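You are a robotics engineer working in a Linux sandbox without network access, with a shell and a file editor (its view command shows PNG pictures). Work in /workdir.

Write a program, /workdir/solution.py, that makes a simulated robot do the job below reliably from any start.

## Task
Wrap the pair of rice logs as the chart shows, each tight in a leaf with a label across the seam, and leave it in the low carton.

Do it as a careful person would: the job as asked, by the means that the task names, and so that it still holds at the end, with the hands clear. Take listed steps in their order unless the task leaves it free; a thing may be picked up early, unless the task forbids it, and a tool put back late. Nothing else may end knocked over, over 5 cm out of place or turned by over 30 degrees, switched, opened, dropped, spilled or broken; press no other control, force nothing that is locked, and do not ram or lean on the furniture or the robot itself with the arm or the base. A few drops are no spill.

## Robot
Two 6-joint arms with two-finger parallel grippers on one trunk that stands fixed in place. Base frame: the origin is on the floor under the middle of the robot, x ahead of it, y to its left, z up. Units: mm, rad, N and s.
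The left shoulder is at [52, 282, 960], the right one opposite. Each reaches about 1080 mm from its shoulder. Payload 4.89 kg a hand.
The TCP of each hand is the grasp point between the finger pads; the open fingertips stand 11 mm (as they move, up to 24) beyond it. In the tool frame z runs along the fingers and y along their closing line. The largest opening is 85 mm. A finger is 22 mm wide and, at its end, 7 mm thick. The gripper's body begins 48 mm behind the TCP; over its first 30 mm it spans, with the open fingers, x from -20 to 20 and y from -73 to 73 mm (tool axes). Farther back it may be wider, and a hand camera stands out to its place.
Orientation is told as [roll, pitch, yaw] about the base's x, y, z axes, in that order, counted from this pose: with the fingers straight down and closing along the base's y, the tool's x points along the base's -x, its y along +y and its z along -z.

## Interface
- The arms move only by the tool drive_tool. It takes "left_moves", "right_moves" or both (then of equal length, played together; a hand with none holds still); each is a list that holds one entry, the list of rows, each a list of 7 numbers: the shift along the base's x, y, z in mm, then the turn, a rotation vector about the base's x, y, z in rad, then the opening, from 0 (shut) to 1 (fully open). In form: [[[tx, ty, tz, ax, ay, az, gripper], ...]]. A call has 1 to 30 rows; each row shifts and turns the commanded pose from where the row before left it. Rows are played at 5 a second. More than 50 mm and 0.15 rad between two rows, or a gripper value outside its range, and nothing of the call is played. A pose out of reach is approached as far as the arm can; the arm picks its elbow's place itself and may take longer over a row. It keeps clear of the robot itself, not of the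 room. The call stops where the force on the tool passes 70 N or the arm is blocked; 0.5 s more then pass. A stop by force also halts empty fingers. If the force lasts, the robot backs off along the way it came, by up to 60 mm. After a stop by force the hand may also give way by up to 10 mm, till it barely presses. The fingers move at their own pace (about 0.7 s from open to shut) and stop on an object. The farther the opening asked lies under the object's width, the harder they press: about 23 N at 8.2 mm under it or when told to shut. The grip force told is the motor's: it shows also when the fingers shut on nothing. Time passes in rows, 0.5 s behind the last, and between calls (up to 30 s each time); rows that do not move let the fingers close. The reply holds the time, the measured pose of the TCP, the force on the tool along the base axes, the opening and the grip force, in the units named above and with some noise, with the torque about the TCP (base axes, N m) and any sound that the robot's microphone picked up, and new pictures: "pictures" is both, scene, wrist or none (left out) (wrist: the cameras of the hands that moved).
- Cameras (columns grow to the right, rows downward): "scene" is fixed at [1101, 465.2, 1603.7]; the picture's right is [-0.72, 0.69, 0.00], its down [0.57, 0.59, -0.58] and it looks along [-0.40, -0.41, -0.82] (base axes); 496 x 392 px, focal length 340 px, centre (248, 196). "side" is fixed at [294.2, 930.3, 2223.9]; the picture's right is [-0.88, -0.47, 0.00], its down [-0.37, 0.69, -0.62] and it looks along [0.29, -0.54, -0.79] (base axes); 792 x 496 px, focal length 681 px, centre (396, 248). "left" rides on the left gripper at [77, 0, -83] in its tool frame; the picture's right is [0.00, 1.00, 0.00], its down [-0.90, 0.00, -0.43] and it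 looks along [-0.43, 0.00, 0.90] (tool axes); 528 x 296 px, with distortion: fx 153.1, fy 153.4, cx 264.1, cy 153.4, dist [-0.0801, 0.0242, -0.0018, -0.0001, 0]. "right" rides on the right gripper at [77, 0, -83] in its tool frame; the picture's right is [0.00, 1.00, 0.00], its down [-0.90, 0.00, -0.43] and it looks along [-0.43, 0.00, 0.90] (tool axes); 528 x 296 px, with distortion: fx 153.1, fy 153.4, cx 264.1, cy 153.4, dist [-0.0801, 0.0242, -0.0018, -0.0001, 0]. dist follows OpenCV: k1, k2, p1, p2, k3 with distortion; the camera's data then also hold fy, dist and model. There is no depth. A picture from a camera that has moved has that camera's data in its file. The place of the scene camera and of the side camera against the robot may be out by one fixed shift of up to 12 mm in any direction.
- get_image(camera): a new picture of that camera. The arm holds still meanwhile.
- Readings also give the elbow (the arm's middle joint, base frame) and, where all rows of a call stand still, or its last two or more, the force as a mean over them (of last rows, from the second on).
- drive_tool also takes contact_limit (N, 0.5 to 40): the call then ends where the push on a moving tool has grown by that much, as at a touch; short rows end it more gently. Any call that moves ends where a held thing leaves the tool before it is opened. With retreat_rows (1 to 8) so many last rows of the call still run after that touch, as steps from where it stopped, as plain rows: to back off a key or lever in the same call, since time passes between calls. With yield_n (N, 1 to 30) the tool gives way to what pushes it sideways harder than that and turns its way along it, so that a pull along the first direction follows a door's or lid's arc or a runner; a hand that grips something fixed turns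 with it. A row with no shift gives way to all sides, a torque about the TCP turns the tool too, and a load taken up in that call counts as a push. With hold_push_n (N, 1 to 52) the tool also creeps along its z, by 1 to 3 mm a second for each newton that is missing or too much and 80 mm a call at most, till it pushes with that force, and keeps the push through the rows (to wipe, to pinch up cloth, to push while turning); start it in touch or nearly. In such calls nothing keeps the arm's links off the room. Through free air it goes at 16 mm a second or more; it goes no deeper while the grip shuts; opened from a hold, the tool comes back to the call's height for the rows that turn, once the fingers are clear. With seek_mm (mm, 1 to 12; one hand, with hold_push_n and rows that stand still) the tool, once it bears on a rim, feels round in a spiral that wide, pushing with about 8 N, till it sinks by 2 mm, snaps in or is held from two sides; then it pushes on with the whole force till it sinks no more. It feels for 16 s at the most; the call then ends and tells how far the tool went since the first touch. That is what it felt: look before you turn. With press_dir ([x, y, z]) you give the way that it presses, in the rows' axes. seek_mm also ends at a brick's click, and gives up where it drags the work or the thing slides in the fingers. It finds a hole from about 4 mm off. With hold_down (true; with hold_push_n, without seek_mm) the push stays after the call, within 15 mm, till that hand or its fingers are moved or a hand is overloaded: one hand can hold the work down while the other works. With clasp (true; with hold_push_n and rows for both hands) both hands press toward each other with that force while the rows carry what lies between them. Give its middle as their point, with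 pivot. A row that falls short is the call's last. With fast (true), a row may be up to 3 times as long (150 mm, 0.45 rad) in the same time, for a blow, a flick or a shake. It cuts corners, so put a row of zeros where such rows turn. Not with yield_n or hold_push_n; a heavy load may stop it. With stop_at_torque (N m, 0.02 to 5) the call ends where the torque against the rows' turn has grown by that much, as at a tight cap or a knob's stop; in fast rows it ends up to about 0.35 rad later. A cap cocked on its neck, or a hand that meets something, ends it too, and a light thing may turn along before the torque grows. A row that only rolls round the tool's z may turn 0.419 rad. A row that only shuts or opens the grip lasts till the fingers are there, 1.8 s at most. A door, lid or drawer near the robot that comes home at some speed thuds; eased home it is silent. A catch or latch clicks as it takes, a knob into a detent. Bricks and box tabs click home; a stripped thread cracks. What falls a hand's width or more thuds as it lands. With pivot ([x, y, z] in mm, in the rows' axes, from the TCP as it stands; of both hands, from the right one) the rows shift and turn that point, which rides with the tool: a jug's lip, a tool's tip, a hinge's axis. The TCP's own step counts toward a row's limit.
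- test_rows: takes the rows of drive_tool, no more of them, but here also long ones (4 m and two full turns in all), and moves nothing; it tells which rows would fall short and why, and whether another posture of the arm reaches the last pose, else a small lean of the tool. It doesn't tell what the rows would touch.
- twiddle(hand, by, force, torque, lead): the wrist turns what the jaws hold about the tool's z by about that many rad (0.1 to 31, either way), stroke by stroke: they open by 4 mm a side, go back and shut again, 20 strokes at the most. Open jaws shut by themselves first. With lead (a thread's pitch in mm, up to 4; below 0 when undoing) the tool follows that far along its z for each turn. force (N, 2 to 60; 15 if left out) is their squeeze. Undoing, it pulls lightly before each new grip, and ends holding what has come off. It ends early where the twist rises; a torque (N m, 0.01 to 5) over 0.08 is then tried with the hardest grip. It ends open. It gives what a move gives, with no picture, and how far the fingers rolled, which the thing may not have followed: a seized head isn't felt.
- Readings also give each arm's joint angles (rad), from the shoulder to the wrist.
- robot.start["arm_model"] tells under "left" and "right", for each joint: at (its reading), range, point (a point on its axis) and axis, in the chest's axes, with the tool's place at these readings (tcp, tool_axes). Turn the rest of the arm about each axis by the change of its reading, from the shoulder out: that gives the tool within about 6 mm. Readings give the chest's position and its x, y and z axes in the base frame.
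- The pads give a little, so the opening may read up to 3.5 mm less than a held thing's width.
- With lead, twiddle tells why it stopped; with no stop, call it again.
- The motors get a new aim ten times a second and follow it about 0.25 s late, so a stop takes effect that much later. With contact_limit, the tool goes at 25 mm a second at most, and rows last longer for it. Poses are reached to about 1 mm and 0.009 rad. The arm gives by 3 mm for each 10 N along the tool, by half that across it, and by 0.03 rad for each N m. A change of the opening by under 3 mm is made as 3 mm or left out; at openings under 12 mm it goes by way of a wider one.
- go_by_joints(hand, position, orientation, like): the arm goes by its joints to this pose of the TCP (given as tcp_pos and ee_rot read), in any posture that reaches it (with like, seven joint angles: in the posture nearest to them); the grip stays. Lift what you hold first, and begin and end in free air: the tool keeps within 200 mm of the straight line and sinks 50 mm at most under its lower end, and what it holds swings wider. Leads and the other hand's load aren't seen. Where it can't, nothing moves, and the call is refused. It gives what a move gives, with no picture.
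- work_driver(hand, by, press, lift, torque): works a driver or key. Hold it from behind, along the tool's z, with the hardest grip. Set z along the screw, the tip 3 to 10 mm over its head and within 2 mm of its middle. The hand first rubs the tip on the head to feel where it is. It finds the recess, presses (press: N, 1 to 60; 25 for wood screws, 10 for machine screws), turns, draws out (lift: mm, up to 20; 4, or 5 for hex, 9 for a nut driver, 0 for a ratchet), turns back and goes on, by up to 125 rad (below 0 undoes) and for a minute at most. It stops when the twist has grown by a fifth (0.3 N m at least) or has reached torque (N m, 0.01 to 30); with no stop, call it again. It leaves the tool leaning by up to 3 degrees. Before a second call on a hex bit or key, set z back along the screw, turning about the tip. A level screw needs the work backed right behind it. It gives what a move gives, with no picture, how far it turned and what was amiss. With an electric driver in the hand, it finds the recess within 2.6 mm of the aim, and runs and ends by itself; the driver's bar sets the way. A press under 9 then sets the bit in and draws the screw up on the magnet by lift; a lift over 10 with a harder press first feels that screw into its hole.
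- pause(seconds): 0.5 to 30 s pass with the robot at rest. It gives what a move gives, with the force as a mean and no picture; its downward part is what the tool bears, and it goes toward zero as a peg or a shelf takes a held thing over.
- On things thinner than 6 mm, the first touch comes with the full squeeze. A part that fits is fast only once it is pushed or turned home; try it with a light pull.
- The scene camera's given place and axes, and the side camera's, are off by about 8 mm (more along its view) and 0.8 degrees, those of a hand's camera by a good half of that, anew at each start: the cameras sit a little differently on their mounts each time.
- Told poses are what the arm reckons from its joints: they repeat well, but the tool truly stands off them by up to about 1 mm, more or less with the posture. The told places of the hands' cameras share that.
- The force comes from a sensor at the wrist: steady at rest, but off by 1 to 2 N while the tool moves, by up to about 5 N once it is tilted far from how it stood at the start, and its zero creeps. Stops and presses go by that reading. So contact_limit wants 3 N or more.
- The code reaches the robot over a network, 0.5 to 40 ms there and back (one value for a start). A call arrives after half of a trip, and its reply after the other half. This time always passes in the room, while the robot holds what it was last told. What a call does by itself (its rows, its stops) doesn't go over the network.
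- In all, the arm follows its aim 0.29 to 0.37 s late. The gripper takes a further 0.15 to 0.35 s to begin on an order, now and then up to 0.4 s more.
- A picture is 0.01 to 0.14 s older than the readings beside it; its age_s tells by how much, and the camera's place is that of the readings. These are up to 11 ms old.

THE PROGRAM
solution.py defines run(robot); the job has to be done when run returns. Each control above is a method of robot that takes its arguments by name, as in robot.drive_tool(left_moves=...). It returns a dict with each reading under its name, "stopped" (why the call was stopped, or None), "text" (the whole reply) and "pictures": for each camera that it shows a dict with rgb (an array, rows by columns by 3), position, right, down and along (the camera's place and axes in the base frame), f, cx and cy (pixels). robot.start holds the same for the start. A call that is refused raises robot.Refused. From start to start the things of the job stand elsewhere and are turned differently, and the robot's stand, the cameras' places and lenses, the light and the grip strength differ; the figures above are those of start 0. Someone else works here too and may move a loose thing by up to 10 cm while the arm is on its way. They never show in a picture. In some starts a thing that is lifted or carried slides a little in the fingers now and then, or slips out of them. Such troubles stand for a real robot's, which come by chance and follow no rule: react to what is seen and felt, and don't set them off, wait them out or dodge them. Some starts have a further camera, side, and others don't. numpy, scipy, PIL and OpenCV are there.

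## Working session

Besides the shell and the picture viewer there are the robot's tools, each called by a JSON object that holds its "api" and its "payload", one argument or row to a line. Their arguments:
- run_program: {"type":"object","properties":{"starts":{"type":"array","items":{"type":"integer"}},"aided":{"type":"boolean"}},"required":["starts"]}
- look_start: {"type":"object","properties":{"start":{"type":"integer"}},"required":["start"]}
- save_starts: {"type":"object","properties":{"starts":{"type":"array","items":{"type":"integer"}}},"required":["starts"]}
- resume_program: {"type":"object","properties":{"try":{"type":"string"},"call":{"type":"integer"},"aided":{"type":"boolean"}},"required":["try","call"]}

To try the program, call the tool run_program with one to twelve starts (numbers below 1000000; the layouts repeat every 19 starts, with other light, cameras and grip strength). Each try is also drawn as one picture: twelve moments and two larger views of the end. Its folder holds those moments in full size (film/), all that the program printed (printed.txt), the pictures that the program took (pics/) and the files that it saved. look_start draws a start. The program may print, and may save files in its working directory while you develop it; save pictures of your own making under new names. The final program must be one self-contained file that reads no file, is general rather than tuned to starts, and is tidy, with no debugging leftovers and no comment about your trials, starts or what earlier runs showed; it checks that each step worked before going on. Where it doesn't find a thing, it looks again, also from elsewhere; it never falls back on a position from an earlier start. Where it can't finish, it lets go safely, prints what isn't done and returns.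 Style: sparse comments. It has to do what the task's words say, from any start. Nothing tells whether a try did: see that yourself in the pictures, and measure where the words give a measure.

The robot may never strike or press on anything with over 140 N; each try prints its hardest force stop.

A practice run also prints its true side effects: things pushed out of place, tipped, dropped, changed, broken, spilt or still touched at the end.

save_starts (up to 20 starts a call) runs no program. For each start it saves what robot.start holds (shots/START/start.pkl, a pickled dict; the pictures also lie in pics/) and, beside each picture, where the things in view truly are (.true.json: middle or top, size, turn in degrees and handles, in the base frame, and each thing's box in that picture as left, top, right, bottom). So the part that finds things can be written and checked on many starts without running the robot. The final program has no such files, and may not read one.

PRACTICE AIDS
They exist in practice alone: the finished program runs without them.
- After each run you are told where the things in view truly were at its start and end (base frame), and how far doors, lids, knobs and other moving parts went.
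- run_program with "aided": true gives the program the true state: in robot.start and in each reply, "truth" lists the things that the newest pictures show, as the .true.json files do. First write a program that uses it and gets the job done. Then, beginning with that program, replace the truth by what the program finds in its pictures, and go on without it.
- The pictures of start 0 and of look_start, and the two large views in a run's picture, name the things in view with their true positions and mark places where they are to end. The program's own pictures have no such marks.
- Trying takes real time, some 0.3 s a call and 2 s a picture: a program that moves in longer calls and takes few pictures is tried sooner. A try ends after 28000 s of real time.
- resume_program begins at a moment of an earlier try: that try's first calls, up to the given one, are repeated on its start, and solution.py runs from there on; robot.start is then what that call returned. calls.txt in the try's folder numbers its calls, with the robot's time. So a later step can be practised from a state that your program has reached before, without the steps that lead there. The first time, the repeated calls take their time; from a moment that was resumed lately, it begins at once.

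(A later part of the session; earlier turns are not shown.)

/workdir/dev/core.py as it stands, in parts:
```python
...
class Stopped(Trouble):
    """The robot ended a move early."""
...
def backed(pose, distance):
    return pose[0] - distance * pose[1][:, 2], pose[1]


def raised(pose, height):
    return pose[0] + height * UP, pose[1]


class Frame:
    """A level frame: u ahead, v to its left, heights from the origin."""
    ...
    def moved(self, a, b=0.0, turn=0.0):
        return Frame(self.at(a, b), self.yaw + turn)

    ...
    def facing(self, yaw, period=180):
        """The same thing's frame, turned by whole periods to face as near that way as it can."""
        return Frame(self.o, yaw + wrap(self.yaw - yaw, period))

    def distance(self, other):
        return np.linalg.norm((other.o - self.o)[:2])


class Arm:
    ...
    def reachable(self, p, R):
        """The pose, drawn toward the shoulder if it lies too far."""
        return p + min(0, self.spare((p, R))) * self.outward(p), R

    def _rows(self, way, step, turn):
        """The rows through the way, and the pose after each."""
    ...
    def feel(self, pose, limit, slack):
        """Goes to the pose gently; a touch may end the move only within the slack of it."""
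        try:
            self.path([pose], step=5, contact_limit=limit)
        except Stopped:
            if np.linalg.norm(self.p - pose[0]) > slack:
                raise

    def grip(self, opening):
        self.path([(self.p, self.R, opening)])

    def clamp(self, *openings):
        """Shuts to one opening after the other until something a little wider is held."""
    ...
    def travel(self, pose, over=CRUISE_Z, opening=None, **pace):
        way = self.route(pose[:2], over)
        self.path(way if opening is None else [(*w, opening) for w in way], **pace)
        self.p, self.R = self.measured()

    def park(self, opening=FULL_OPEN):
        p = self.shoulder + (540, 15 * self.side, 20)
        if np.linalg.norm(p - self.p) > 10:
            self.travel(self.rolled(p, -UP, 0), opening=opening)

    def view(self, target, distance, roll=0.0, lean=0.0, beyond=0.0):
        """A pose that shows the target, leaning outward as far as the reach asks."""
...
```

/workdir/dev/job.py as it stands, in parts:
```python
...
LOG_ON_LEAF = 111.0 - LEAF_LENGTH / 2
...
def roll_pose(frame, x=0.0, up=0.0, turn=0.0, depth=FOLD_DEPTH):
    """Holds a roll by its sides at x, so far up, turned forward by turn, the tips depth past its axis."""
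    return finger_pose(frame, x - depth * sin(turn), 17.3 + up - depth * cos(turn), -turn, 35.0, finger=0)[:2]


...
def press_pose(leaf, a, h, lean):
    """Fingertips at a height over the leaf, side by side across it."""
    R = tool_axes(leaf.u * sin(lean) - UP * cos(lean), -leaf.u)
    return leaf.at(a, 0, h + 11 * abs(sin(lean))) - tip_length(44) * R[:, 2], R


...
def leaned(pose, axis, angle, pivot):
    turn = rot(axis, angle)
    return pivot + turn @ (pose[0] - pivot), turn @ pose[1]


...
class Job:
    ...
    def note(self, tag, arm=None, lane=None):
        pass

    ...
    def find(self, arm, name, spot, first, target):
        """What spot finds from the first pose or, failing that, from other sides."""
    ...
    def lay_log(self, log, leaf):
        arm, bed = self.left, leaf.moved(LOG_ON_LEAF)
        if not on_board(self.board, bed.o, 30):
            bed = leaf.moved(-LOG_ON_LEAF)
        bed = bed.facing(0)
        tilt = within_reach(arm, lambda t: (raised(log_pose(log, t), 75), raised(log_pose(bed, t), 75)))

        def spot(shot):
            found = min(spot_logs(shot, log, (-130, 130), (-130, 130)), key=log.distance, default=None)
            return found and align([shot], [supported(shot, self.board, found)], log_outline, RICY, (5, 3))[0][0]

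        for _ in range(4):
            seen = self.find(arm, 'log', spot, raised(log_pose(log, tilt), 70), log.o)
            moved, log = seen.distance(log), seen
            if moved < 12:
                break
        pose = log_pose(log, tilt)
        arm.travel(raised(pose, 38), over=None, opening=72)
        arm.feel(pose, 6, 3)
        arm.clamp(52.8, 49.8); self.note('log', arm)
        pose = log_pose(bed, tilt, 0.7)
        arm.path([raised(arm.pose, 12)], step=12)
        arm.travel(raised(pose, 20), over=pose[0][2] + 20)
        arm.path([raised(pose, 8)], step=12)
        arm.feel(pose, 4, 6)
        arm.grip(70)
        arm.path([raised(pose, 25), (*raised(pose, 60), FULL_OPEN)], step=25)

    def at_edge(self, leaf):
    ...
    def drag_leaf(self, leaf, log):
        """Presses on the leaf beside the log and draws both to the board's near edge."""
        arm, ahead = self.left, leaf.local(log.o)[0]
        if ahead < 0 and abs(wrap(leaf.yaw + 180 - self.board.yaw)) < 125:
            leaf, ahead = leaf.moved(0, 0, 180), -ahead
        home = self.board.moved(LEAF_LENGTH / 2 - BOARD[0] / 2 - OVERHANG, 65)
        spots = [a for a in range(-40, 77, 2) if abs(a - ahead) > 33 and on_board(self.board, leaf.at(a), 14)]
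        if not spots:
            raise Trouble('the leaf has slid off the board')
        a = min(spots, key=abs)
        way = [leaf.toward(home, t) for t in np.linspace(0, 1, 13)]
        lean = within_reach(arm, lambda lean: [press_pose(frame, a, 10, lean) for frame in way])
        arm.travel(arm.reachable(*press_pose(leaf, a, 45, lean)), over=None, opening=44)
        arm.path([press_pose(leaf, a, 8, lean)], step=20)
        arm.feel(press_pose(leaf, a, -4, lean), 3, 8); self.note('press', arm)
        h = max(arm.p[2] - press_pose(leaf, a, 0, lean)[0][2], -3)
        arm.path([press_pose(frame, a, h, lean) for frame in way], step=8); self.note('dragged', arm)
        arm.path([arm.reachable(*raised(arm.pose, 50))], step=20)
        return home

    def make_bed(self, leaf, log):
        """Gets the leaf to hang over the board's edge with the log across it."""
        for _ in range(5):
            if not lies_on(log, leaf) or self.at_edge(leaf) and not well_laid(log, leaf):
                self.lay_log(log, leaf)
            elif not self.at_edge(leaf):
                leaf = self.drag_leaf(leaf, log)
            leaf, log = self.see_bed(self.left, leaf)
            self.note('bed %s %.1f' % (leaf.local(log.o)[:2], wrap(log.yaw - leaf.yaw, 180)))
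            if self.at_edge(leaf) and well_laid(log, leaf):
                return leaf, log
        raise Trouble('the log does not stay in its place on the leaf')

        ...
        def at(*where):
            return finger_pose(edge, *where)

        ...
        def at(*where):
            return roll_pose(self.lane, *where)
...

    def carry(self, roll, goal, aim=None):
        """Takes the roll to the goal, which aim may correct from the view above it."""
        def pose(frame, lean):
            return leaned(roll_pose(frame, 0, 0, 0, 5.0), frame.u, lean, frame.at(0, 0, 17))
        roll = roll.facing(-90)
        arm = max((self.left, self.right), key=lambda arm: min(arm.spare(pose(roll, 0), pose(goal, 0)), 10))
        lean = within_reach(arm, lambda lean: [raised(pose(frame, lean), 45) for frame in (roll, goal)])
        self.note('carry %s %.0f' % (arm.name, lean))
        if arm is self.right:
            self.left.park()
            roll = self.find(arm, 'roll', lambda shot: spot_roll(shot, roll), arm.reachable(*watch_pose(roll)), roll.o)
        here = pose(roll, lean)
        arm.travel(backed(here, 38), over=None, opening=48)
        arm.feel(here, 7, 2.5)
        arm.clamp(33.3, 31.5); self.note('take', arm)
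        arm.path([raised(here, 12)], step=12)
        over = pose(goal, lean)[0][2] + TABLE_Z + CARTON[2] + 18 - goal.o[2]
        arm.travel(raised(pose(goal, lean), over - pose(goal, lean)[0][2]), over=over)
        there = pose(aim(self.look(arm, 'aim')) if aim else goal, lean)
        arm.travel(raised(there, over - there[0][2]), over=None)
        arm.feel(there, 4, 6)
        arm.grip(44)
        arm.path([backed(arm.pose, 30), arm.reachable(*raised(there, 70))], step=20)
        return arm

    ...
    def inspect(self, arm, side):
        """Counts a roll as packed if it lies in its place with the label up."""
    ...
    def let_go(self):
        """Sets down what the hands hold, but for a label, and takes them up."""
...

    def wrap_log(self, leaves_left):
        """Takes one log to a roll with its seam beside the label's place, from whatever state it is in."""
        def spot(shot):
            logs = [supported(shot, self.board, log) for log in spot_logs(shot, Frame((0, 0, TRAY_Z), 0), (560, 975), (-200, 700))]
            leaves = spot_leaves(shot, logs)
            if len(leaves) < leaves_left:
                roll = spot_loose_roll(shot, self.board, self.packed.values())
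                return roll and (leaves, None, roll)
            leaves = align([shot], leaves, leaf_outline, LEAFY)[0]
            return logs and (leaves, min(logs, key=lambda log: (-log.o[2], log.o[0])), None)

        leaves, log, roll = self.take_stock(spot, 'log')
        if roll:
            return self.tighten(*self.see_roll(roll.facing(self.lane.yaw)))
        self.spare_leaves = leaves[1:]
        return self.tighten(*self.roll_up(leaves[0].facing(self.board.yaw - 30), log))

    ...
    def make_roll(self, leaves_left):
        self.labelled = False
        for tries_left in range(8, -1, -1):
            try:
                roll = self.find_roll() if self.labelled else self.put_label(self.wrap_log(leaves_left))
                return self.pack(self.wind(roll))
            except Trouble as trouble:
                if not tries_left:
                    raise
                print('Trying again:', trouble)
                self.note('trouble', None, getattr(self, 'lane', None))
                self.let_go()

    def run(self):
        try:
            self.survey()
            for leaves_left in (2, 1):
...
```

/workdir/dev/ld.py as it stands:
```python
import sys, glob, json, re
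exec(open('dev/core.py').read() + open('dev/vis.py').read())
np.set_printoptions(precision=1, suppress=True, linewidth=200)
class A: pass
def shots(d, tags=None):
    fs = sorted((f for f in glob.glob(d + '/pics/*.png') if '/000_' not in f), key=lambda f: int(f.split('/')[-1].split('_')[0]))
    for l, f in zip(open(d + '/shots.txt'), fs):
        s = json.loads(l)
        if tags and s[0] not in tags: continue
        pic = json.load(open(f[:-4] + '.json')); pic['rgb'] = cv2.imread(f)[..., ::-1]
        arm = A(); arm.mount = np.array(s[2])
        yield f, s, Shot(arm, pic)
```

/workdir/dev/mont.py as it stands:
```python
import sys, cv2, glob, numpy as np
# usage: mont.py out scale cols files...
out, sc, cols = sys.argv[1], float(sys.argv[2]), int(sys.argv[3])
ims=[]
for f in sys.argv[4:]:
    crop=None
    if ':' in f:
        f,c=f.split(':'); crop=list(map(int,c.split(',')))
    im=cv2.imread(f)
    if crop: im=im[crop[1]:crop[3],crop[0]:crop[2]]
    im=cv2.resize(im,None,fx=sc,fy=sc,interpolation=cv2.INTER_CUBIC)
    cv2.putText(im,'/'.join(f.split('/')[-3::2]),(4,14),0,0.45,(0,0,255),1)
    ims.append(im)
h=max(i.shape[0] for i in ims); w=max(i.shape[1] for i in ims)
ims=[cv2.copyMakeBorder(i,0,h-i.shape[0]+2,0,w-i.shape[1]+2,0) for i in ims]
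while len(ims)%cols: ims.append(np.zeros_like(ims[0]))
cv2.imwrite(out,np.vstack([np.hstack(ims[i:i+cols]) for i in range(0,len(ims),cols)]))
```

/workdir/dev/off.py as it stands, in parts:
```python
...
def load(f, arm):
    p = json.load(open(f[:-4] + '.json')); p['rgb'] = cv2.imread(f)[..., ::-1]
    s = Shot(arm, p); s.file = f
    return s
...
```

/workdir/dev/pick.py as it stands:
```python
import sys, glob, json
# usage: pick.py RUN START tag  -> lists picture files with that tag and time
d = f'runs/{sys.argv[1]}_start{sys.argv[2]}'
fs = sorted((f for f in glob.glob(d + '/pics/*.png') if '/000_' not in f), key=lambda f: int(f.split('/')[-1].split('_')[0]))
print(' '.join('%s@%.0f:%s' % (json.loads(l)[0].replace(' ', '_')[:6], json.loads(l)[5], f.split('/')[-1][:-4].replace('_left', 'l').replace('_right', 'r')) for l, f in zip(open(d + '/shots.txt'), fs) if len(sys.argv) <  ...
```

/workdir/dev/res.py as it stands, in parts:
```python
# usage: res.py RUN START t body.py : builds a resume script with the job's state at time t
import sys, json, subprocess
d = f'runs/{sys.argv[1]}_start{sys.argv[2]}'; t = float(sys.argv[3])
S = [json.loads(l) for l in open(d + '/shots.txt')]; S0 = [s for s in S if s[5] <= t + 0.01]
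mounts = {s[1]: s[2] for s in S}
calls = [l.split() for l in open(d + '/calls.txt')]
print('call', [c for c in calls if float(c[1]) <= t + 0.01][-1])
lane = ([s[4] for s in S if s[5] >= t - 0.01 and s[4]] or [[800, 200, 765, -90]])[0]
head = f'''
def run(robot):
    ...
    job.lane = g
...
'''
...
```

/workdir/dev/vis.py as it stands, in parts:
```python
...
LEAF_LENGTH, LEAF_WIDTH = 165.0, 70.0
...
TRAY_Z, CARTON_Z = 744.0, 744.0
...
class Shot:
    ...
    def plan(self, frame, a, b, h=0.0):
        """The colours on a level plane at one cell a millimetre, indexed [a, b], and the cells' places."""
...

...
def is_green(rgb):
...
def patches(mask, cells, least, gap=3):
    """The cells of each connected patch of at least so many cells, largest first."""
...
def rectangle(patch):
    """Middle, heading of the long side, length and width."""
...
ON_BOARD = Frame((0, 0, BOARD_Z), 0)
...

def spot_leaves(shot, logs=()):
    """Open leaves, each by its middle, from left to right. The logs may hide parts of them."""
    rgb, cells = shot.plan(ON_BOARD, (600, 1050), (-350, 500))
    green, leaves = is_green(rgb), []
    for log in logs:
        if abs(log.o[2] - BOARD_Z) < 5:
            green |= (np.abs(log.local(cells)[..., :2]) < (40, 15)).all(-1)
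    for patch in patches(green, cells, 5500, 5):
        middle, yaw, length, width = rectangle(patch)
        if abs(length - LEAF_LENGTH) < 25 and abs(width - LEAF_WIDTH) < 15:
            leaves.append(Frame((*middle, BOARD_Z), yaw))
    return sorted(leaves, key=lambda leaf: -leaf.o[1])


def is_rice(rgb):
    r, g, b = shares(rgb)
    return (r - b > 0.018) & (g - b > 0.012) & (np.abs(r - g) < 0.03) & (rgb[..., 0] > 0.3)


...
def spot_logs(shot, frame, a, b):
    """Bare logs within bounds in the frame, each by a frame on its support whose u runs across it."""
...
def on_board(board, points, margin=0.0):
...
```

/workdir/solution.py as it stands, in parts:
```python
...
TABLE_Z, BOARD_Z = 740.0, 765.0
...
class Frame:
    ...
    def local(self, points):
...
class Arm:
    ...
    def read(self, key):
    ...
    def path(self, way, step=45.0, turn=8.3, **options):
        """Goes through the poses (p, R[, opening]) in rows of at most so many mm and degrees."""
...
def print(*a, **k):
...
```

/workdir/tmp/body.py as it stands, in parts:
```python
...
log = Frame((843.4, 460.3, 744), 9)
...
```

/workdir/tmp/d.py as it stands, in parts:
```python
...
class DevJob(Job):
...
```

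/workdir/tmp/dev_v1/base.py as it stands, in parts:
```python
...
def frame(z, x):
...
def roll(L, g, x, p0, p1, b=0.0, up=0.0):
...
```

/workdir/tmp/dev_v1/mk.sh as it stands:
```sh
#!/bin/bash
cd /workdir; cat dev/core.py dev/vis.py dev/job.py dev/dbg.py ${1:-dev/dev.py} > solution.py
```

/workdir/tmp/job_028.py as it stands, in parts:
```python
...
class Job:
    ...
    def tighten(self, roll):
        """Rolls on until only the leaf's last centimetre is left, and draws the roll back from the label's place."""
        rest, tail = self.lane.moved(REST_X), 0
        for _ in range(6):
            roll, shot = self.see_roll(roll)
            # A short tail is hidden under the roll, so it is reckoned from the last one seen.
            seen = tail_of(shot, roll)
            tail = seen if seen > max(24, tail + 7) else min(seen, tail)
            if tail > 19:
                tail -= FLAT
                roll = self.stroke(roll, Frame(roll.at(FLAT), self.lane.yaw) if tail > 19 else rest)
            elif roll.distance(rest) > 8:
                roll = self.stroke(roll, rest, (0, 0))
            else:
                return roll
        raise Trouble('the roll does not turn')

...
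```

```bash
cd /workdir; python3 - <<'E'
s=open('dev/vis.py').read()
a=s[s.index("    green, leaves = is_green(rgb), []"):s.index("        if abs(length - LEAF_LENGTH)")]
b='''    green, leaves = is_green(rgb), []
    hidden = [(np.abs(log.local(cells)[..., :2]) < (40, 15)).all(-1) for log in logs if abs(log.o[2] - BOARD_Z) < 5]
    for patch in patches(np.any([green, *hidden], 0), np.dstack([cells, green]), 5500, 5):
        middle, yaw, length, width = rectangle(patch[patch[:, 3] > 0])
'''
s=s.replace(a,b)
open('dev/vis.py','w').write(s)
s=open('dev/job.py').read()
a="""        h = max(arm.p[2] - press_pose(leaf, a, 0, lean)[0][2], -3)
        arm.path([press_pose(frame, a, h, lean) for frame in way], step=8); self.note('dragged', arm)
"""
b="""        h = np.clip(arm.p[2] - press_pose(leaf, a, 2, lean)[0][2], -4, 0)
        arm.path([press_pose(frame, a, h, lean) for frame in way], step=6, turn=4); self.note('dragged', arm)
"""
assert a in s
open('dev/job.py','w').write(s.replace(a,b))
E
cat > tmp/b.py <<'E'
job.let_go()
try: job.make_roll(1)
except Trouble as t: print('gave up', t)
E
python3 dev/res.py 040 323 358 tmp/b.py; sed -i 's/range(8, -1, -1)/range(2, -1, -1)/' solution.py
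```

```text
call ['190', '357.6', 's', 'get_image']
```

{"api": "resume_program", "payload": {
  "try": "040_start323",
  "call": 190
}}

```text
start 323: the program ran to its end; ended at 617 s after 145 calls; force stops 0; side effects: none; picture: runs/045_start323/film.png
truly, at the start (base frame, mm): low carton top [732.0, -216.0, 744.0], turned -65.0 degrees; long banana leaf middle [794.0, 118.0, 765.0], its own corners [[879.0, 147.0, 765.0], [714.0, 159.0, 765.0], [709.0, 89.0, 765.0], [874.0, 77.0, 765.0]], 100% lying open; long banana leaf middle [785.0, -2.0, 765.0], its own corners [[870.0, 27.0, 765.0], [705.0, 40.0, 765.0], [700.0, -30.0, 765.0], [865.0, -43.0, 765.0]], 100% lying open; sticky rice log middle [785.0, 369.0, 760.0], turned 2.0 degrees; sticky rice log middle [855.0, 371.0, 760.0], turned 2.0 degrees; sticky label middle [892.0, -252.0, 834.0], its own corners [[871.0, -263.0, 858.0], [896.0, -275.0, 858.0], [913.0, -242.0, 809.0], [888.0, -230.0, 809.0]], 73% lying open; sticky label middle [941.0, -276.0, 834.0], its own corners [[920.0, -287.0, 858.0], [945.0, -300.0, 858.0], [961.0, -266.0, 809.0], [936.0, -254.0, 809.0]], 70% lying open; low carton middle [732.0, -216.0, 760.0], turned -65.0 degrees; small blue tray middle [820.0, 370.0, 745.0], turned -88.0 degrees; wrapping board middle [817.0, 56.0, 752.0], turned -94.0 degrees
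truly, at the end (base frame, mm): low carton top [732.0, -216.0, 744.0], turned -65.0 degrees; long banana leaf middle [745.0, -243.0, 763.0], its own corners [[775.0, -223.0, 782.0], [777.0, -235.0, 747.0], [716.0, -269.0, 747.0], [713.0, -254.0, 782.0]], 26% lying open; long banana leaf middle [721.0, -195.0, 763.0], its own corners [[752.0, -177.0, 783.0], [756.0, -189.0, 747.0], [693.0, -219.0, 748.0], [689.0, -206.0, 784.0]], 26% lying open; sticky rice log middle [746.0, -238.0, 761.0], turned -64.0 degrees; sticky rice log middle [721.0, -191.0, 762.0], turned -64.0 degrees; sticky label middle [741.0, -237.0, 771.0], its own corners [[746.0, -217.0, 754.0], [722.0, -231.0, 754.0], [738.0, -262.0, 766.0], [763.0, -250.0, 765.0]], 71% lying open; sticky label middle [719.0, -191.0, 772.0], its own corners [[724.0, -169.0, 758.0], [699.0, -182.0, 759.0], [715.0, -215.0, 763.0], [741.0, -203.0, 763.0]], 74% lying open; small blue tray middle [820.0, 370.0, 745.0], turned -88.0 degrees; low carton middle [732.0, -216.0, 760.0], turned -65.0 degrees
```

```bash
cd /workdir; head -32 runs/045_start323/log.txt | cut -c1-90
```

```text
press t369 Fz1 w43.9 g0
dragged t378 Fz4 w44.5 g1
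bed fit 0.97
bed [36.9 -0.3] 6.6
press t386 Fz2 w44.5 g0
dragged t389 Fz5 w45.2 g1
bed fit 1.00
bed [37.1 -0.2] 5.8
press t396 Fz1 w43.9 g1
dragged t400 Fz4 w44.5 g0
bed fit 0.99
bed [37.   0.4] 6.1
log t409 Fz1 w55.6 g9
bed fit 0.93
bed [27.9  2.5] 0.6
spare [(10, 'left'), (-28, 'right')]
lane [-32.  52.] -103 left
hung t434 Fz-2 w41.2 g0
fold t439 Fz0 w35.2 g8
arch 1.5
hung t446 Fz-0 w34.8 g8
hung t452 Fz2 w36.4 g12
drawn t456 Fz6 w35.6 g10
roll [-17.6   0.6] yaw -2.3 tail 33 turn 180 fit 1.00 1.00
take t469 Fz2 w37.2 g13
roll [-45.6  -0.2] yaw -1.4 tail 19 turn 180 fit 1.00 0.99
label skew 0 t489 Fz-1 w1.2 g27
roll [-46.7  -0.2] yaw -1.8 tail 21 turn 180 fit 1.00 1.00
laid (array([-13.7,  -1.8]), np.float64(-0.7)) fit 1.00 1.00
take t509 Fz3 w37.2 g14
landed t515 Fz4 w37.2 g13
roll [-3.3 -1.9] yaw -0.3 tail 15 turn 180 fit 1.00 0.79
```

```bash
cd /workdir; python3 - <<'E'
import json, glob, collections
c=collections.Counter()
for f in sorted(glob.glob('runs/0*/trace.txt')):
    for l in open(f):
        try: t=json.loads(l)
        except: continue
        if t[-1] and 'held' in str(t[-1]): c[(f[5:17], tuple(t[1][:2]), round(t[7]), round(t[8]))]+=1
for k in list(c)[-14:]: print(k, c[k])
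E
ls runs | wc -l; grep -l -i 'slip' runs/*/printed.txt runs/*/calls.txt | head
```

```text
('032_start309', ('turn', 'stroke'), 36, 7) 1
('032_start309', ('grip', 'clamp'), 38, 8) 1
('032_start310', ('turn', 'stroke'), 37, 7) 1
('032_start310', ('turn', 'stroke'), 38, 9) 1
('032_start311', ('grip', 'clamp'), 37, 8) 1
('032_start312', ('turn', 'stroke'), 37, 9) 1
('034_start314', ('lay_log', 'make_bed'), 56, 1) 1
('034_start314', ('grip', 'clamp'), 54, 0) 1
('034_start314', ('grip', 'clamp'), 57, 1) 1
('034_start318', ('turn', 'stroke'), 33, 0) 3
('034_start318', ('turn', 'stroke'), 31, 0) 1
('034_start318', ('grip', 'clamp'), 33, 0) 1
('036_start314', ('grip', 'g'), 56, 0) 1
('036_start314', ('grip', 'g'), 57, 1) 1
142
```

```bash
cd /workdir; sed -i "s/        for _ in range(5):\n            if not lies_on/XX/" dev/job.py; python3 - <<'E'
s=open('/workdir/dev/job.py').read()
a="        for _ in range(5):\n            if not lies_on"
assert a in s
open('/workdir/dev/job.py','w').write(s.replace(a,"        for _ in range(6):\n            if not lies_on"))
E
cat > dev/e24.py <<'E'

import inspect
_traced = Arm.path
FAULTS = {}
def faulty(self, way, *a, **k):
    names = [s.function for s in inspect.stack(0)[1:4]]
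    for key, (want, share, test) in list(FAULTS.items()):
        if names[:len(want)] == want and self.holding and test(self, way):
            del FAULTS[key]
            rows, poses = self._rows(way, k.get('step', 45) if key != 'log' else 8, k.get('turn', 8.3))
            i = share(self, poses)
            _traced(self, poses[:i + 1]); _traced(self, [(self.p, self.R, self.width + 8)])
            print('INJECTED', key, self.p)
            raise Stopped('injected')
    _traced(self, way, *a, **k)
Arm.path = faulty
def run(robot):
    job = DevJob(robot)
    far = lambda arm, way: np.linalg.norm(way[-1][0] - arm.p) > 60
    gap = lambda b: lambda arm, poses: int(np.argmin([abs(job.board.local(p[0])[1] - b) for p in poses]))
    if int(abs(robot.start['left_tcp_pos'][0]) * 10) % 2 == PICK:
        FAULTS.update(log=(['travel', 'lay_log'], gap(172), far), carry=(['travel', 'carry'], gap(-160), far))
    else:
        FAULTS.update(fold=(['travel', 'lift_fold'], lambda arm, poses: len(poses) // 2, lambda *a: True),
                      hop=(['put_label'], lambda arm, poses: len(poses) * 2 // 3, lambda arm, way: arm.name == 'left'))
    try:
        job.run()
    except Exception:
        import traceback
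        print(traceback.format_exc()[-700:])
E
python3 - <<'E'
import pickle
print([(n, int(abs(pickle.load(open(f'/workdir/shots/{n}/start.pkl','rb'))['left_tcp_pos'][0])*10)%2) for n in range(8)])
E
(cat dev/dev.py dev/e24.py; echo 'PICK = 0') > tmp/d.py; dev/mk.sh tmp/d.py
```

```text
[(0, 1), (1, 0), (2, 1), (3, 1), (4, 1), (5, 1), (6, 0), (7, 1)]
```

{"api": "run_program", "payload": {
  "starts": [1,0],
  "aided": true
}}

```text
start 1: the program ran to its end; ended at 167 s after 125 calls; force stops 0; side effects: none; picture: runs/046_start1/film.png
truly, at the start (base frame, mm): low carton top [727.0, -326.0, 744.0], turned -90.0 degrees; long banana leaf middle [846.0, -6.0, 765.0], its own corners [[932.0, 20.0, 765.0], [768.0, 38.0, 765.0], [760.0, -31.0, 765.0], [924.0, -49.0, 765.0]], 100% lying open; long banana leaf middle [833.0, -125.0, 765.0], its own corners [[919.0, -99.0, 765.0], [755.0, -81.0, 765.0], [747.0, -151.0, 765.0], [911.0, -169.0, 765.0]], 100% lying open; sticky rice log middle [768.0, 198.0, 760.0], turned -8.0 degrees; sticky rice log middle [837.0, 188.0, 760.0], turned -8.0 degrees; sticky label middle [908.0, -400.0, 834.0], its own corners [[887.0, -411.0, 858.0], [913.0, -423.0, 858.0], [929.0, -390.0, 809.0], [903.0, -378.0, 809.0]], 70% lying open; sticky label middle [957.0, -423.0, 834.0], its own corners [[936.0, -434.0, 858.0], [962.0, -446.0, 858.0], [977.0, -412.0, 809.0], [952.0, -401.0, 809.0]], 69% lying open; low carton middle [727.0, -326.0, 760.0], turned -90.0 degrees; small blue tray middle [803.0, 193.0, 745.0], turned -98.0 degrees
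truly, at the end (base frame, mm): low carton top [727.0, -326.0, 744.0], turned -90.0 degrees; long banana leaf middle [846.0, -6.0, 765.0], its own corners [[932.0, 20.0, 765.0], [768.0, 38.0, 765.0], [760.0, -31.0, 765.0], [924.0, -49.0, 765.0]], 100% lying open; long banana leaf middle [833.0, -125.0, 765.0], its own corners [[919.0, -99.0, 765.0], [755.0, -81.0, 765.0], [747.0, -151.0, 765.0], [911.0, -169.0, 765.0]], 100% lying open; sticky rice log middle [834.0, 104.0, 765.0], turned 17.0 degrees; sticky rice log middle [838.0, 188.0, 760.0], turned -8.0 degrees; sticky label middle [908.0, -400.0, 834.0], its own corners [[887.0, -411.0, 858.0], [913.0, -423.0, 858.0], [929.0, -390.0, 809.0], [903.0, -378.0, 809.0]], 70% lying open; sticky label middle [957.0, -423.0, 834.0], its own corners [[936.0, -434.0, 858.0], [962.0, -446.0, 858.0], [977.0, -412.0, 809.0], [952.0, -401.0, 809.0]], 69% lying open; low carton middle [727.0, -326.0, 760.0], turned -90.0 degrees; small blue tray middle [803.0, 193.0, 745.0], turned -98.0 degrees; label holder middle [962.0, -350.0, 791.0], turned -25.0 degrees

start 0: the program ran to its end; ended at 163 s after 131 calls; force stops 0; side effects: none; picture: runs/046_start0/film.png
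truly, at the start (base frame, mm): low carton top [732.0, -216.0, 744.0], turned -65.0 degrees; long banana leaf middle [794.0, 118.0, 765.0], its own corners [[879.0, 146.0, 765.0], [714.0, 159.0, 765.0], [709.0, 89.0, 765.0], [874.0, 77.0, 765.0]], 100% lying open; long banana leaf middle [785.0, -2.0, 765.0], its own corners [[870.0, 27.0, 765.0], [705.0, 39.0, 765.0], [700.0, -30.0, 765.0], [865.0, -43.0, 765.0]], 100% lying open; sticky rice log middle [785.0, 368.0, 760.0], turned 2.0 degrees; sticky rice log middle [855.0, 371.0, 760.0], turned 2.0 degrees; sticky label middle [892.0, -253.0, 834.0], its own corners [[871.0, -263.0, 858.0], [896.0, -276.0, 858.0], [913.0, -243.0, 809.0], [888.0, -230.0, 809.0]], 73% lying open; sticky label middle [941.0, -277.0, 834.0], its own corners [[920.0, -288.0, 858.0], [945.0, -300.0, 858.0], [961.0, -267.0, 809.0], [936.0, -254.0, 809.0]], 70% lying open; small blue tray middle [820.0, 370.0, 745.0], turned -88.0 degrees; wrapping board middle [817.0, 56.0, 752.0], turned -94.0 degrees; low carton middle [732.0, -216.0, 760.0], turned -65.0 degrees; wrapping chart middle [1075.0, 243.0, 873.0], turned -90.0 degrees
truly, at the end (base frame, mm): low carton top [732.0, -216.0, 744.0], turned -65.0 degrees; long banana leaf middle [746.0, 169.0, 761.0], its own corners [[816.0, 115.0, 765.0], [739.0, 254.0, 742.0], [678.0, 220.0, 740.0], [755.0, 80.0, 765.0]], 100% lying open; long banana leaf middle [785.0, -2.0, 765.0], its own corners [[870.0, 27.0, 765.0], [705.0, 39.0, 765.0], [700.0, -30.0, 765.0], [865.0, -43.0, 765.0]], 100% lying open; sticky rice log middle [800.0, 76.0, 781.0], turned -57.0 degrees; sticky rice log middle [855.0, 371.0, 760.0], turned 2.0 degrees; sticky label middle [892.0, -253.0, 834.0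], its own corners [[871.0, -263.0, 858.0], [896.0, -276.0, 858.0], [913.0, -243.0, 809.0], [888.0, -230.0, 809.0]], 73% lying open; sticky label middle [941.0, -277.0, 834.0], its own corners [[920.0, -288.0, 858.0], [945.0, -300.0, 858.0], [961.0, -267.0, 809.0], [936.0, -254.0, 809.0]], 70% lying open; small blue tray middle [820.0, 370.0, 745.0], turned -88.0 degrees; low carton middle [732.0, -216.0, 760.0], turned -65.0 degrees
```

```bash
cd /workdir; for s in 1 0; do grep -v '^trouble' runs/046_start$s/log.txt | cut -c1-90 | uniq -c | tail -9; done; python3 dev/pick.py 046 1 50 90;  python3 dev/pick.py 046 0 85 120
```

```text
      1 cal 1.00
      1 board [ 0.2 -0.   0. ] 0.0 fit 0.82
      1 cal 1.00
      1 Trying again: the left hand missed its grip
      1 log t70 Fz3 w56.1 g8
      1 INJECTED log [817.  113.4 811.3]
      1 Trying again: injected
      6 Trying again: stopped in row 8 (left hand): the force on the tool changed by as much as wa
      1 Not done: 2 of the two rolls not wrapped, labelled and packed, since stopped in row 8 (lef
      1 Trying again: the leaf has come open
      1 roll [-28.9 -27.4] yaw -51.3 tail 90 turn 180 fit 0.83 0.76 | in(-117/-73 h-24 b-95) out(7
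      1 Trying again: the leaf has come open
      1 roll [-47.3 -41. ] yaw -51.1 tail 90 turn 180 fit 0.83 0.63 | in(-117/-73 h-24 b-95) out(7
      1 Trying again: the leaf has come open
      1 roll [-28.9 -29. ] yaw -51.3 tail 89 turn 180 fit 0.83 0.80 | in(-117/-73 h-24 b-95) out(7
      1 Trying again: the leaf has come open
      1 roll [-28.7 -26.1] yaw -51.2 tail 90 turn 180 fit 0.83 0.76 | in(-117/-73 h-24 b-95) out(7
      1 Not done: 2 of the two rolls not wrapped, labelled and packed, since the leaf has come ope
log@62:052l log@64:054l log@82:069l log@84:071l
log@90:075l roll@93:077l dbg@93:078l log@99:085l roll@102:088l dbg@102:089l log@108:096l roll@111:098l dbg@111:099l log@117:106l roll@120:109l dbg@120:110l
```

```bash
cd /workdir; a=runs/046_start1/pics; b=runs/046_start0/pics; python3 dev/mont.py tmp/m.png 1.45 2 $a/069_left.png $a/071_left.png $b/075_left.png $b/077_left.png
```

```text
(no output)
```

View /workdir/tmp/m.png

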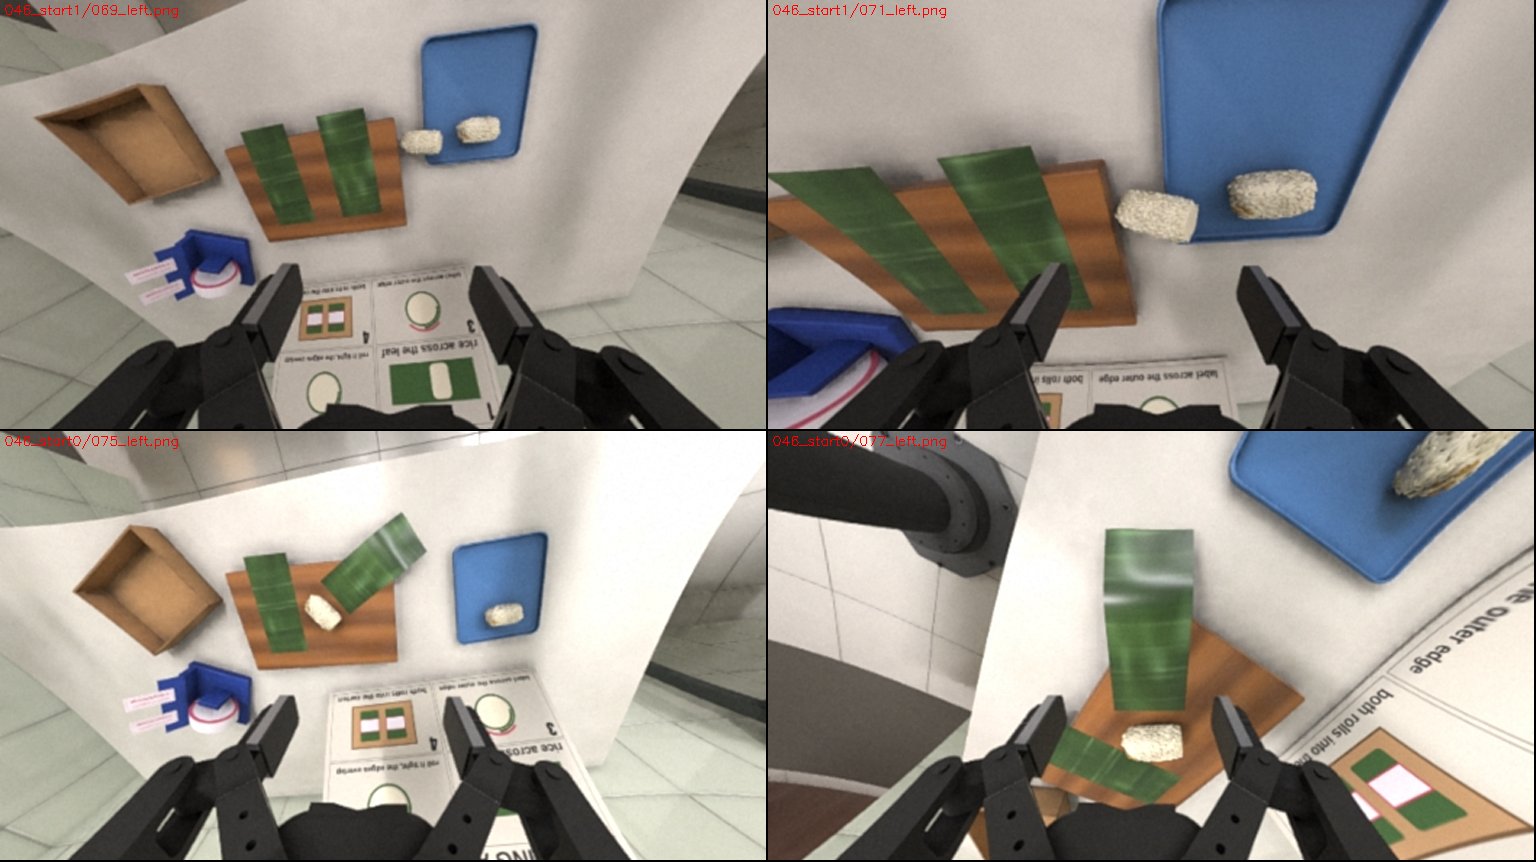

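```bash
cd /workdir; python3 - <<'E'
s=open('dev/vis.py').read()
i=s.index('def spot_leaves'); j=s.index('def is_rice')
s=s[:i]+'''def spot_leaves(shot, logs=()):
    """Open leaves, each by its middle, from left to right. Logs or glare may hide parts of them."""
    rgb, cells = shot.plan(ON_BOARD, (600, 1050), (-350, 500))
    green, leaves = is_green(rgb), []
    hidden = [(np.abs(log.local(cells)[..., :2]) < (40, 15)).all(-1) for log in logs if abs(log.o[2] - BOARD_Z) < 5]
    for mask, gap in ((np.any([green, *hidden], 0), 5), (green, 5), (green, 25)):
        for patch in patches(mask, np.dstack([cells, green]), 5500, gap):
            middle, yaw, length, width = rectangle(patch[patch[:, 3] > 0])
            leaf = Frame((*middle, BOARD_Z), yaw)
            if abs(length - LEAF_LENGTH) < 30 and abs(width - LEAF_WIDTH) < 15 and all(leaf.distance(other) > 40 for other in leaves):
                leaves.append(leaf)
    return sorted(leaves, key=lambda leaf: -leaf.o[1])


'''+s[j:]
open('dev/vis.py','w').write(s)
s=open('dev/job.py').read()
def rep(a, b):
    global s
    assert s.count(a) == 1, (s.count(a), a)
    s = s.replace(a, b)
rep("""        arm, bed = self.left, leaf.moved(LOG_ON_LEAF)
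        if not on_board(self.board, bed.o, 30):
            bed = leaf.moved(-LOG_ON_LEAF)
        bed = bed.facing(0)
""", """        arm, beds = self.left, [leaf.moved(a).facing(0) for a in (LOG_ON_LEAF, -LOG_ON_LEAF, 60, -60)]
        bed = max(beds, key=lambda bed: on_board(self.board, bed.o, 30))
""")
rep("""        arm.feel(pose, 6, 3)
        arm.clamp(52.8, 49.8); self.note('log', arm)
""", """        try:
            arm.feel(pose, 6, 3)
        except Stopped:
            arm.path([arm.reachable(*raised(pose, 70))], step=20)
            if self.find(arm, 'log', spot, arm.pose, log.o).distance(log) > 6:
                raise
            self.carry(log, bed, arms=[arm])
            return
        arm.clamp(52.8, 49.8); self.note('log', arm)
""")
rep('''    def carry(self, roll, goal, aim=None):
        """Takes the roll to the goal, which aim may correct from the view above it."""''', '''    def carry(self, roll, goal, aim=None, arms=None):
        """Takes a roll or log by its sides to the goal, which aim may correct from the view above it."""''')
rep("""        roll = roll.facing(-90)
        arm = max((self.left, self.right), key""", """        roll = roll.facing(goal.yaw)
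        arm = max(arms or (self.left, self.right), key""")
open('dev/job.py','w').write(s)
E
cat > tmp/t.py <<'E'
exec(open('dev/ld.py').read())
for d in sorted(glob.glob('runs/046_*') + glob.glob('runs/040_*')):
  o=''
  for f, s, shot in shots(d, ['log', 'pair of leaves']):
    if s[5] > 380 or shot.position[2] < 1050: continue
    logs = [Frame((*l.o[:2], 765 if l.o[1] < 100 else 744), l.yaw) for l in spot_logs(shot, Frame((0, 0, TRAY_Z), 0), (560, 975), (-200, 700))]
    o += ' %d:%d' % (s[5], len(spot_leaves(shot, logs)))
  print(d[5:], o[:120])
E
python3 tmp/t.py; sed -i 's/^def run(robot):/def run(robot):/' dev/e24.py; python3 - <<'E'
s=open('/workdir/dev/e24.py').read()
s=s.replace("""        FAULTS.update(fold=(['travel', 'lift_fold'], lambda arm, poses: len(poses) // 2, lambda *a: True),
                      hop=""","""        FAULTS.update(hop=""")
open('/workdir/dev/e24.py','w').write(s)
E
(cat dev/dev.py dev/e24.py; echo 'PICK = 0') > tmp/d.py; dev/mk.sh tmp/d.py; python3 dev/dry2.py 1 2>&1 | cut -c1-200
```

```text
040_start323  4:2 47:2 271:1 363:0 366:0 369:0 372:0 375:0
040_start324  3:2 43:2 277:1 279:1 282:1 286:1 288:1 291:1 295:1 297:1 300:1 304:1 305:1 308:1
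040_start326  3:2 46:2 251:1
040_start329  3:2 48:2 272:1
040_start333  4:2 46:2 260:1
040_start335  3:2 46:2 65:2 294:1
040_start337  6:2 51:2 269:1
040_start338  5:2 52:2 271:1
046_start0  3:2 42:2 89:2 98:2 107:2 116:2 125:2 134:2 143:2 152:2
046_start1  3:2 43:2 62:2 81:2 93:2 106:2 117:2 129:2 141:2 153:2
1 t411 238 (0, 'right', ['lift_fold', 'roll_up', 'wrap_log']) (154, 'right', ['grip', 'put_label', 'make_roll']) 
     spare [(-13, 'left'), (-5, 'right')]; spare [(-64, 'left'), (0, 'right')]; Both rolls are wrapped, labelled and in the carton.;
```

{"api": "run_program", "payload": {
  "starts": [1,0],
  "aided": true
}}

```text
start 1: the program ran to its end; ended at 183 s after 147 calls; force stops 0; side effects: none; picture: runs/047_start1/film.png
truly, at the start (base frame, mm): low carton top [727.0, -326.0, 744.0], turned -90.0 degrees; long banana leaf middle [846.0, -6.0, 765.0], its own corners [[932.0, 20.0, 765.0], [768.0, 38.0, 765.0], [760.0, -31.0, 765.0], [924.0, -49.0, 765.0]], 100% lying open; long banana leaf middle [833.0, -125.0, 765.0], its own corners [[919.0, -99.0, 765.0], [755.0, -81.0, 765.0], [747.0, -151.0, 765.0], [911.0, -169.0, 765.0]], 100% lying open; sticky rice log middle [768.0, 198.0, 760.0], turned -8.0 degrees; sticky rice log middle [837.0, 188.0, 760.0], turned -8.0 degrees; sticky label middle [908.0, -400.0, 834.0], its own corners [[887.0, -411.0, 858.0], [913.0, -423.0, 858.0], [929.0, -390.0, 809.0], [903.0, -378.0, 809.0]], 70% lying open; sticky label middle [957.0, -423.0, 834.0], its own corners [[936.0, -434.0, 858.0], [962.0, -446.0, 858.0], [977.0, -412.0, 809.0], [952.0, -401.0, 809.0]], 69% lying open; low carton middle [727.0, -326.0, 760.0], turned -90.0 degrees; small blue tray middle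 [803.0, 193.0, 745.0], turned -98.0 degrees
truly, at the end (base frame, mm): low carton top [727.0, -326.0, 744.0], turned -90.0 degrees; long banana leaf middle [846.0, -6.0, 765.0], its own corners [[932.0, 20.0, 765.0], [768.0, 38.0, 765.0], [760.0, -31.0, 765.0], [924.0, -49.0, 765.0]], 100% lying open; long banana leaf middle [833.0, -125.0, 765.0], its own corners [[919.0, -99.0, 765.0], [755.0, -81.0, 765.0], [747.0, -151.0, 765.0], [911.0, -169.0, 765.0]], 100% lying open; sticky rice log middle [823.0, 103.0, 764.0], turned -6.0 degrees; sticky rice log middle [837.0, 188.0, 760.0], turned -8.0 degrees; sticky label middle [908.0, -400.0, 834.0], its own corners [[887.0, -411.0, 858.0], [913.0, -423.0, 858.0], [929.0, -390.0, 809.0], [903.0, -378.0, 809.0]], 70% lying open; sticky label middle [957.0, -423.0, 834.0], its own corners [[936.0, -434.0, 858.0], [962.0, -446.0, 858.0], [977.0, -412.0, 809.0], [952.0, -401.0, 809.0]], 69% lying open; low carton middle [727.0, -326.0, 760.0], turned -90.0 degrees; small blue tray middle [803.0, 193.0, 745.0], turned -98.0 degrees; label holder middle [962.0, -350.0, 791.0], turned -25.0 degrees

start 0: the program ran to its end; ended at 229 s after 160 calls; force stops 0; side effects: wr leaf is still touched; wr label is still touched; picture: runs/047_start0/film.png
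truly, at the start (base frame, mm): low carton top [732.0, -216.0, 744.0], turned -65.0 degrees; long banana leaf middle [794.0, 118.0, 765.0], its own corners [[879.0, 146.0, 765.0], [714.0, 159.0, 765.0], [709.0, 89.0, 765.0], [874.0, 77.0, 765.0]], 100% lying open; long banana leaf middle [785.0, -2.0, 765.0], its own corners [[870.0, 27.0, 765.0], [705.0, 39.0, 765.0], [700.0, -30.0, 765.0], [865.0, -43.0, 765.0]], 100% lying open; sticky rice log middle [785.0, 368.0, 760.0], turned 2.0 degrees; sticky rice log middle [855.0, 371.0, 760.0], turned 2.0 degrees; sticky label middle [892.0, -253.0, 834.0], its own corners [[871.0, -263.0, 858.0], [896.0, -276.0, 858.0], [913.0, -243.0, 809.0], [888.0, -230.0, 809.0]], 73% lying open; sticky label middle [941.0, -277.0, 834.0], its own corners [[920.0, -288.0, 858.0], [945.0, -300.0, 858.0], [961.0, -267.0, 809.0], [936.0, -254.0, 809.0]], 70% lying open; small blue tray middle [820.0, 370.0, 745.0], turned -88.0 degrees; wrapping board middle [817.0, 56.0, 752.0], turned -94.0 degrees; low carton middle [732.0, -216.0, 760.0], turned -65.0 degrees; wrapping chart middle [1075.0, 243.0, 873.0], turned -90.0 degrees
truly, at the end (base frame, mm): low carton top [732.0, -216.0, 744.0], turned -65.0 degrees; long banana leaf middle [601.0, -432.0, 930.0], its own corners [[552.0, -485.0, 922.0], [580.0, -370.0, 884.0], [649.0, -382.0, 887.0], [621.0, -501.0, 921.0]], 77% lying open; long banana leaf middle [785.0, -2.0, 765.0], its own corners [[870.0, 27.0, 765.0], [705.0, 39.0, 765.0], [700.0, -30.0, 765.0], [865.0, -43.0, 765.0]], 100% lying open; sticky rice log middle [787.0, 140.0, 781.0], turned -101.0 degrees; sticky rice log middle [855.0, 371.0, 760.0], turned 2.0 degrees; sticky label middle [605.0, -420.0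, 937.0], its own corners [[587.0, -432.0, 961.0], [614.0, -439.0, 961.0], [624.0, -401.0, 916.0], [597.0, -395.0, 915.0]], 73% lying open; sticky label middle [941.0, -277.0, 834.0], its own corners [[920.0, -288.0, 858.0], [945.0, -300.0, 858.0], [961.0, -267.0, 809.0], [936.0, -254.0, 809.0]], 70% lying open; small blue tray middle [820.0, 370.0, 745.0], turned -88.0 degrees; low carton middle [732.0, -216.0, 760.0], turned -65.0 degrees
```

```bash
cd /workdir; for s in 1 0; do grep -v '^trouble' runs/047_start$s/log.txt | cut -c1-100 | uniq -c | tail -8; done; python3 dev/pick.py 047 1 70 110; python3 - <<'E'
import json
for l in open('runs/047_start1/trace.txt'):
    t=json.loads(l)
    if 75<t[2]<105: print(t[1][:2], t[2], t[3], t[4], t[6], t[7], t[9] and t[9][:40])
E
```

```text
      1 cal 1.00
      1 board [ 0.2 -0.   0. ] 0.1 fit 0.82
      1 cal 1.00
      1 log t55 Fz1 w55.5 g8
      1 INJECTED log [823.6 107.1 811.3]
      1 Trying again: injected
      7 Trying again: out of reach
      1 Not done: 2 of the two rolls not wrapped, labelled and packed, since out of reach.
      1 label skew 0 t129 Fz-2 w1.3 g23
      1 roll [-48.4  -0.3] yaw -0.8 tail 20 turn 180 fit 1.00 0.99 | in(-68/-68 h16 b-1) out(-30/-31 h0 b1) 
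      1 laid (array([-18.,  -2.]), np.float64(-0.7)) fit 1.00 1.00 | in(-68/-68 h16 b-1) out(-30/-31 h0 b1) 
      1 take t147 Fz2 w37.3 g11
      1 INJECTED hop [791.2 163.9 848.2]
      1 Trying again: injected
      7 Trying again: the log is not in sight
      1 Not done: 2 of the two rolls not wrapped, labelled and packed, since the log is not in sight.
log@71:057l log@76:063l log@82:070l log@84:073l log@90:079l log@96:086l log@98:088l log@104:094l log@110:101l
['faulty', 'lay_log'] 75.2 [823.2, 104.9, 839.6] [-0.1, -0.0, -0.8] [-0.1, -0.1, 0.3] 71.9 None
['faulty', 'travel'] 76.5 [823.2, 104.9, 839.6] [-0.1, -0.0, -0.7] [-0.1, -0.1, 0.5] 85.2 None
['faulty', 'grip'] 77.4 [599.7, -434.9, 980.1] [0.1, 0.2, 0.2] [0.4, -0.3, -0.7] 85.2 None
['faulty', 'grip'] 78.3 [823.1, 104.9, 838.9] [0.0, 0.0, 0.0] [-0.1, 0.1, 0.5] 85.2 None
['faulty', 'let_go'] 79.6 [819.6, 105.6, 868.7] [-0.5, -0.3, 0.3] [0.0, 0.5, -0.1] 85.2 None
['faulty', 'let_go'] 80.6 [819.6, 105.6, 918.7] [-0.4, -0.6, -0.1] [-0.4, -0.8, -0.1] 85.2 None
['faulty', 'travel'] 82.1 [836.9, 54.0, 1034.0] [-0.5, -0.3, -0.1] [-0.2, 0.0, 0.5] 85.2 None
['faulty', 'travel'] 84.4 [823.7, 103.0, 839.6] [0.1, -0.0, 0.4] [-0.4, 0.0, 0.6] 85.2 None
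['faulty', 'travel'] 85.5 [823.3, 104.3, 807.6] [-0.0, 0.1, -0.2] [-0.1, 0.4, 1.3] 71.9 None
['faulty', 'feel'] 87.8 [823.3, 104.3, 769.6] [0.2, -0.2, 11.5] [0.2, 0.5, 3.0] 71.9 stopped in row 8 (left hand): the force 
['faulty', 'lay_log'] 89.1 [823.3, 104.3, 839.6] [-0.2, 0.1, -0.6] [-0.5, -0.1, 0.2] 71.9 None
['faulty', 'travel'] 90.3 [823.3, 104.3, 839.6] [-0.2, 0.0, -0.5] [-0.4, 0.0, 0.3] 85.2 None
['faulty', 'grip'] 91.3 [599.7, -434.9, 980.1] [0.1, 0.2, 0.2] [0.5, -0.5, -0.8] 85.2 None
['faulty', 'grip'] 92.2 [823.1, 104.3, 839.1] [0.0, 0.0, 0.0] [-0.5, 0.1, 0.5] 85.2 None
['faulty', 'let_go'] 93.4 [819.7, 105.4, 868.9] [0.2, 0.3, 0.2] [-0.2, -0.5, 0.3] 85.2 None
['faulty', 'let_go'] 94.5 [819.7, 105.4, 918.9] [0.3, -0.1, -0.4] [-0.8, -0.5, 0.0] 85.2 None
['faulty', 'travel'] 96.1 [836.9, 54.0, 1034.0] [0.0, -0.7, -0.4] [-0.2, -0.1, 1.0] 85.2 None
['faulty', 'travel'] 98.3 [823.9, 104.2, 839.6] [-0.2, 0.9, 0.6] [-0.2, -0.7, 1.1] 85.2 None
['faulty', 'travel'] 99.5 [823.7, 105.0, 807.6] [0.2, 0.2, -0.1] [-0.2, 0.2, 1.2] 71.9 None
['faulty', 'feel'] 101.6 [823.7, 105.0, 769.6] [0.5, -0.6, 11.7] [-0.2, 0.4, 1.4] 72.5 stopped in row 8 (left hand): the force 
['faulty', 'lay_log'] 102.9 [823.7, 105.0, 839.6] [-0.6, 0.4, -0.6] [-0.4, 0.2, 0.0] 71.9 None
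['faulty', 'travel'] 104.1 [823.7, 105.0, 839.6] [-0.6, 0.4, -0.5] [-0.3, 0.3, 0.1] 85.2 None
```

```bash
cd /workdir; python3 - <<'E'
s=open('dev/job.py').read()
def rep(a, b):
    global s
    assert s.count(a) == 1, (s.count(a), a)
    s = s.replace(a, b)
rep("""            return leaned(roll_pose(frame, 0, 0, 0, 5.0), frame.u, lean, frame.at(0, 0, 17))
""", """            axis = frame.moved(0, 0, goal.facing(-90, 90).yaw - goal.yaw).u
            return leaned(roll_pose(frame, 0, 0, 0, 5.0), axis, lean, frame.at(0, 0, 17))
""")
rep("""    def wrap_log(self, leaves_left):""", '''    def drop_label(self):
        """Leaves the label that the right hand holds on a corner of the board."""
        arm = self.right
        arm.travel(arm.view(self.board.at(-50, -100), 130))
        arm.feel(backed(arm.pose, -65), 3, np.inf)
        arm.grip(20)
        arm.park()

    def wrap_log(self, leaves_left):''')
rep("""            self.let_go()
        with contextlib.suppress(Stopped):
            self.left.park()""", """            self.let_go()
        with contextlib.suppress(Stopped):
            self.left.park()
            if self.skew is not None:
                self.drop_label()""")
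open('dev/job.py','w').write(s)
E
(cat dev/dev.py dev/e24.py; echo 'PICK = 0') > tmp/d.py; dev/mk.sh tmp/d.py; python3 dev/dry2.py 1 2>&1 | cut -c1-200
```

```text
1 t411 238 (0, 'right', ['lift_fold', 'roll_up', 'wrap_log']) (154, 'right', ['grip', 'put_label', 'make_roll']) 
     spare [(-13, 'left'), (-5, 'right')]; spare [(-64, 'left'), (0, 'right')]; Both rolls are wrapped, labelled and in the carton.;
```

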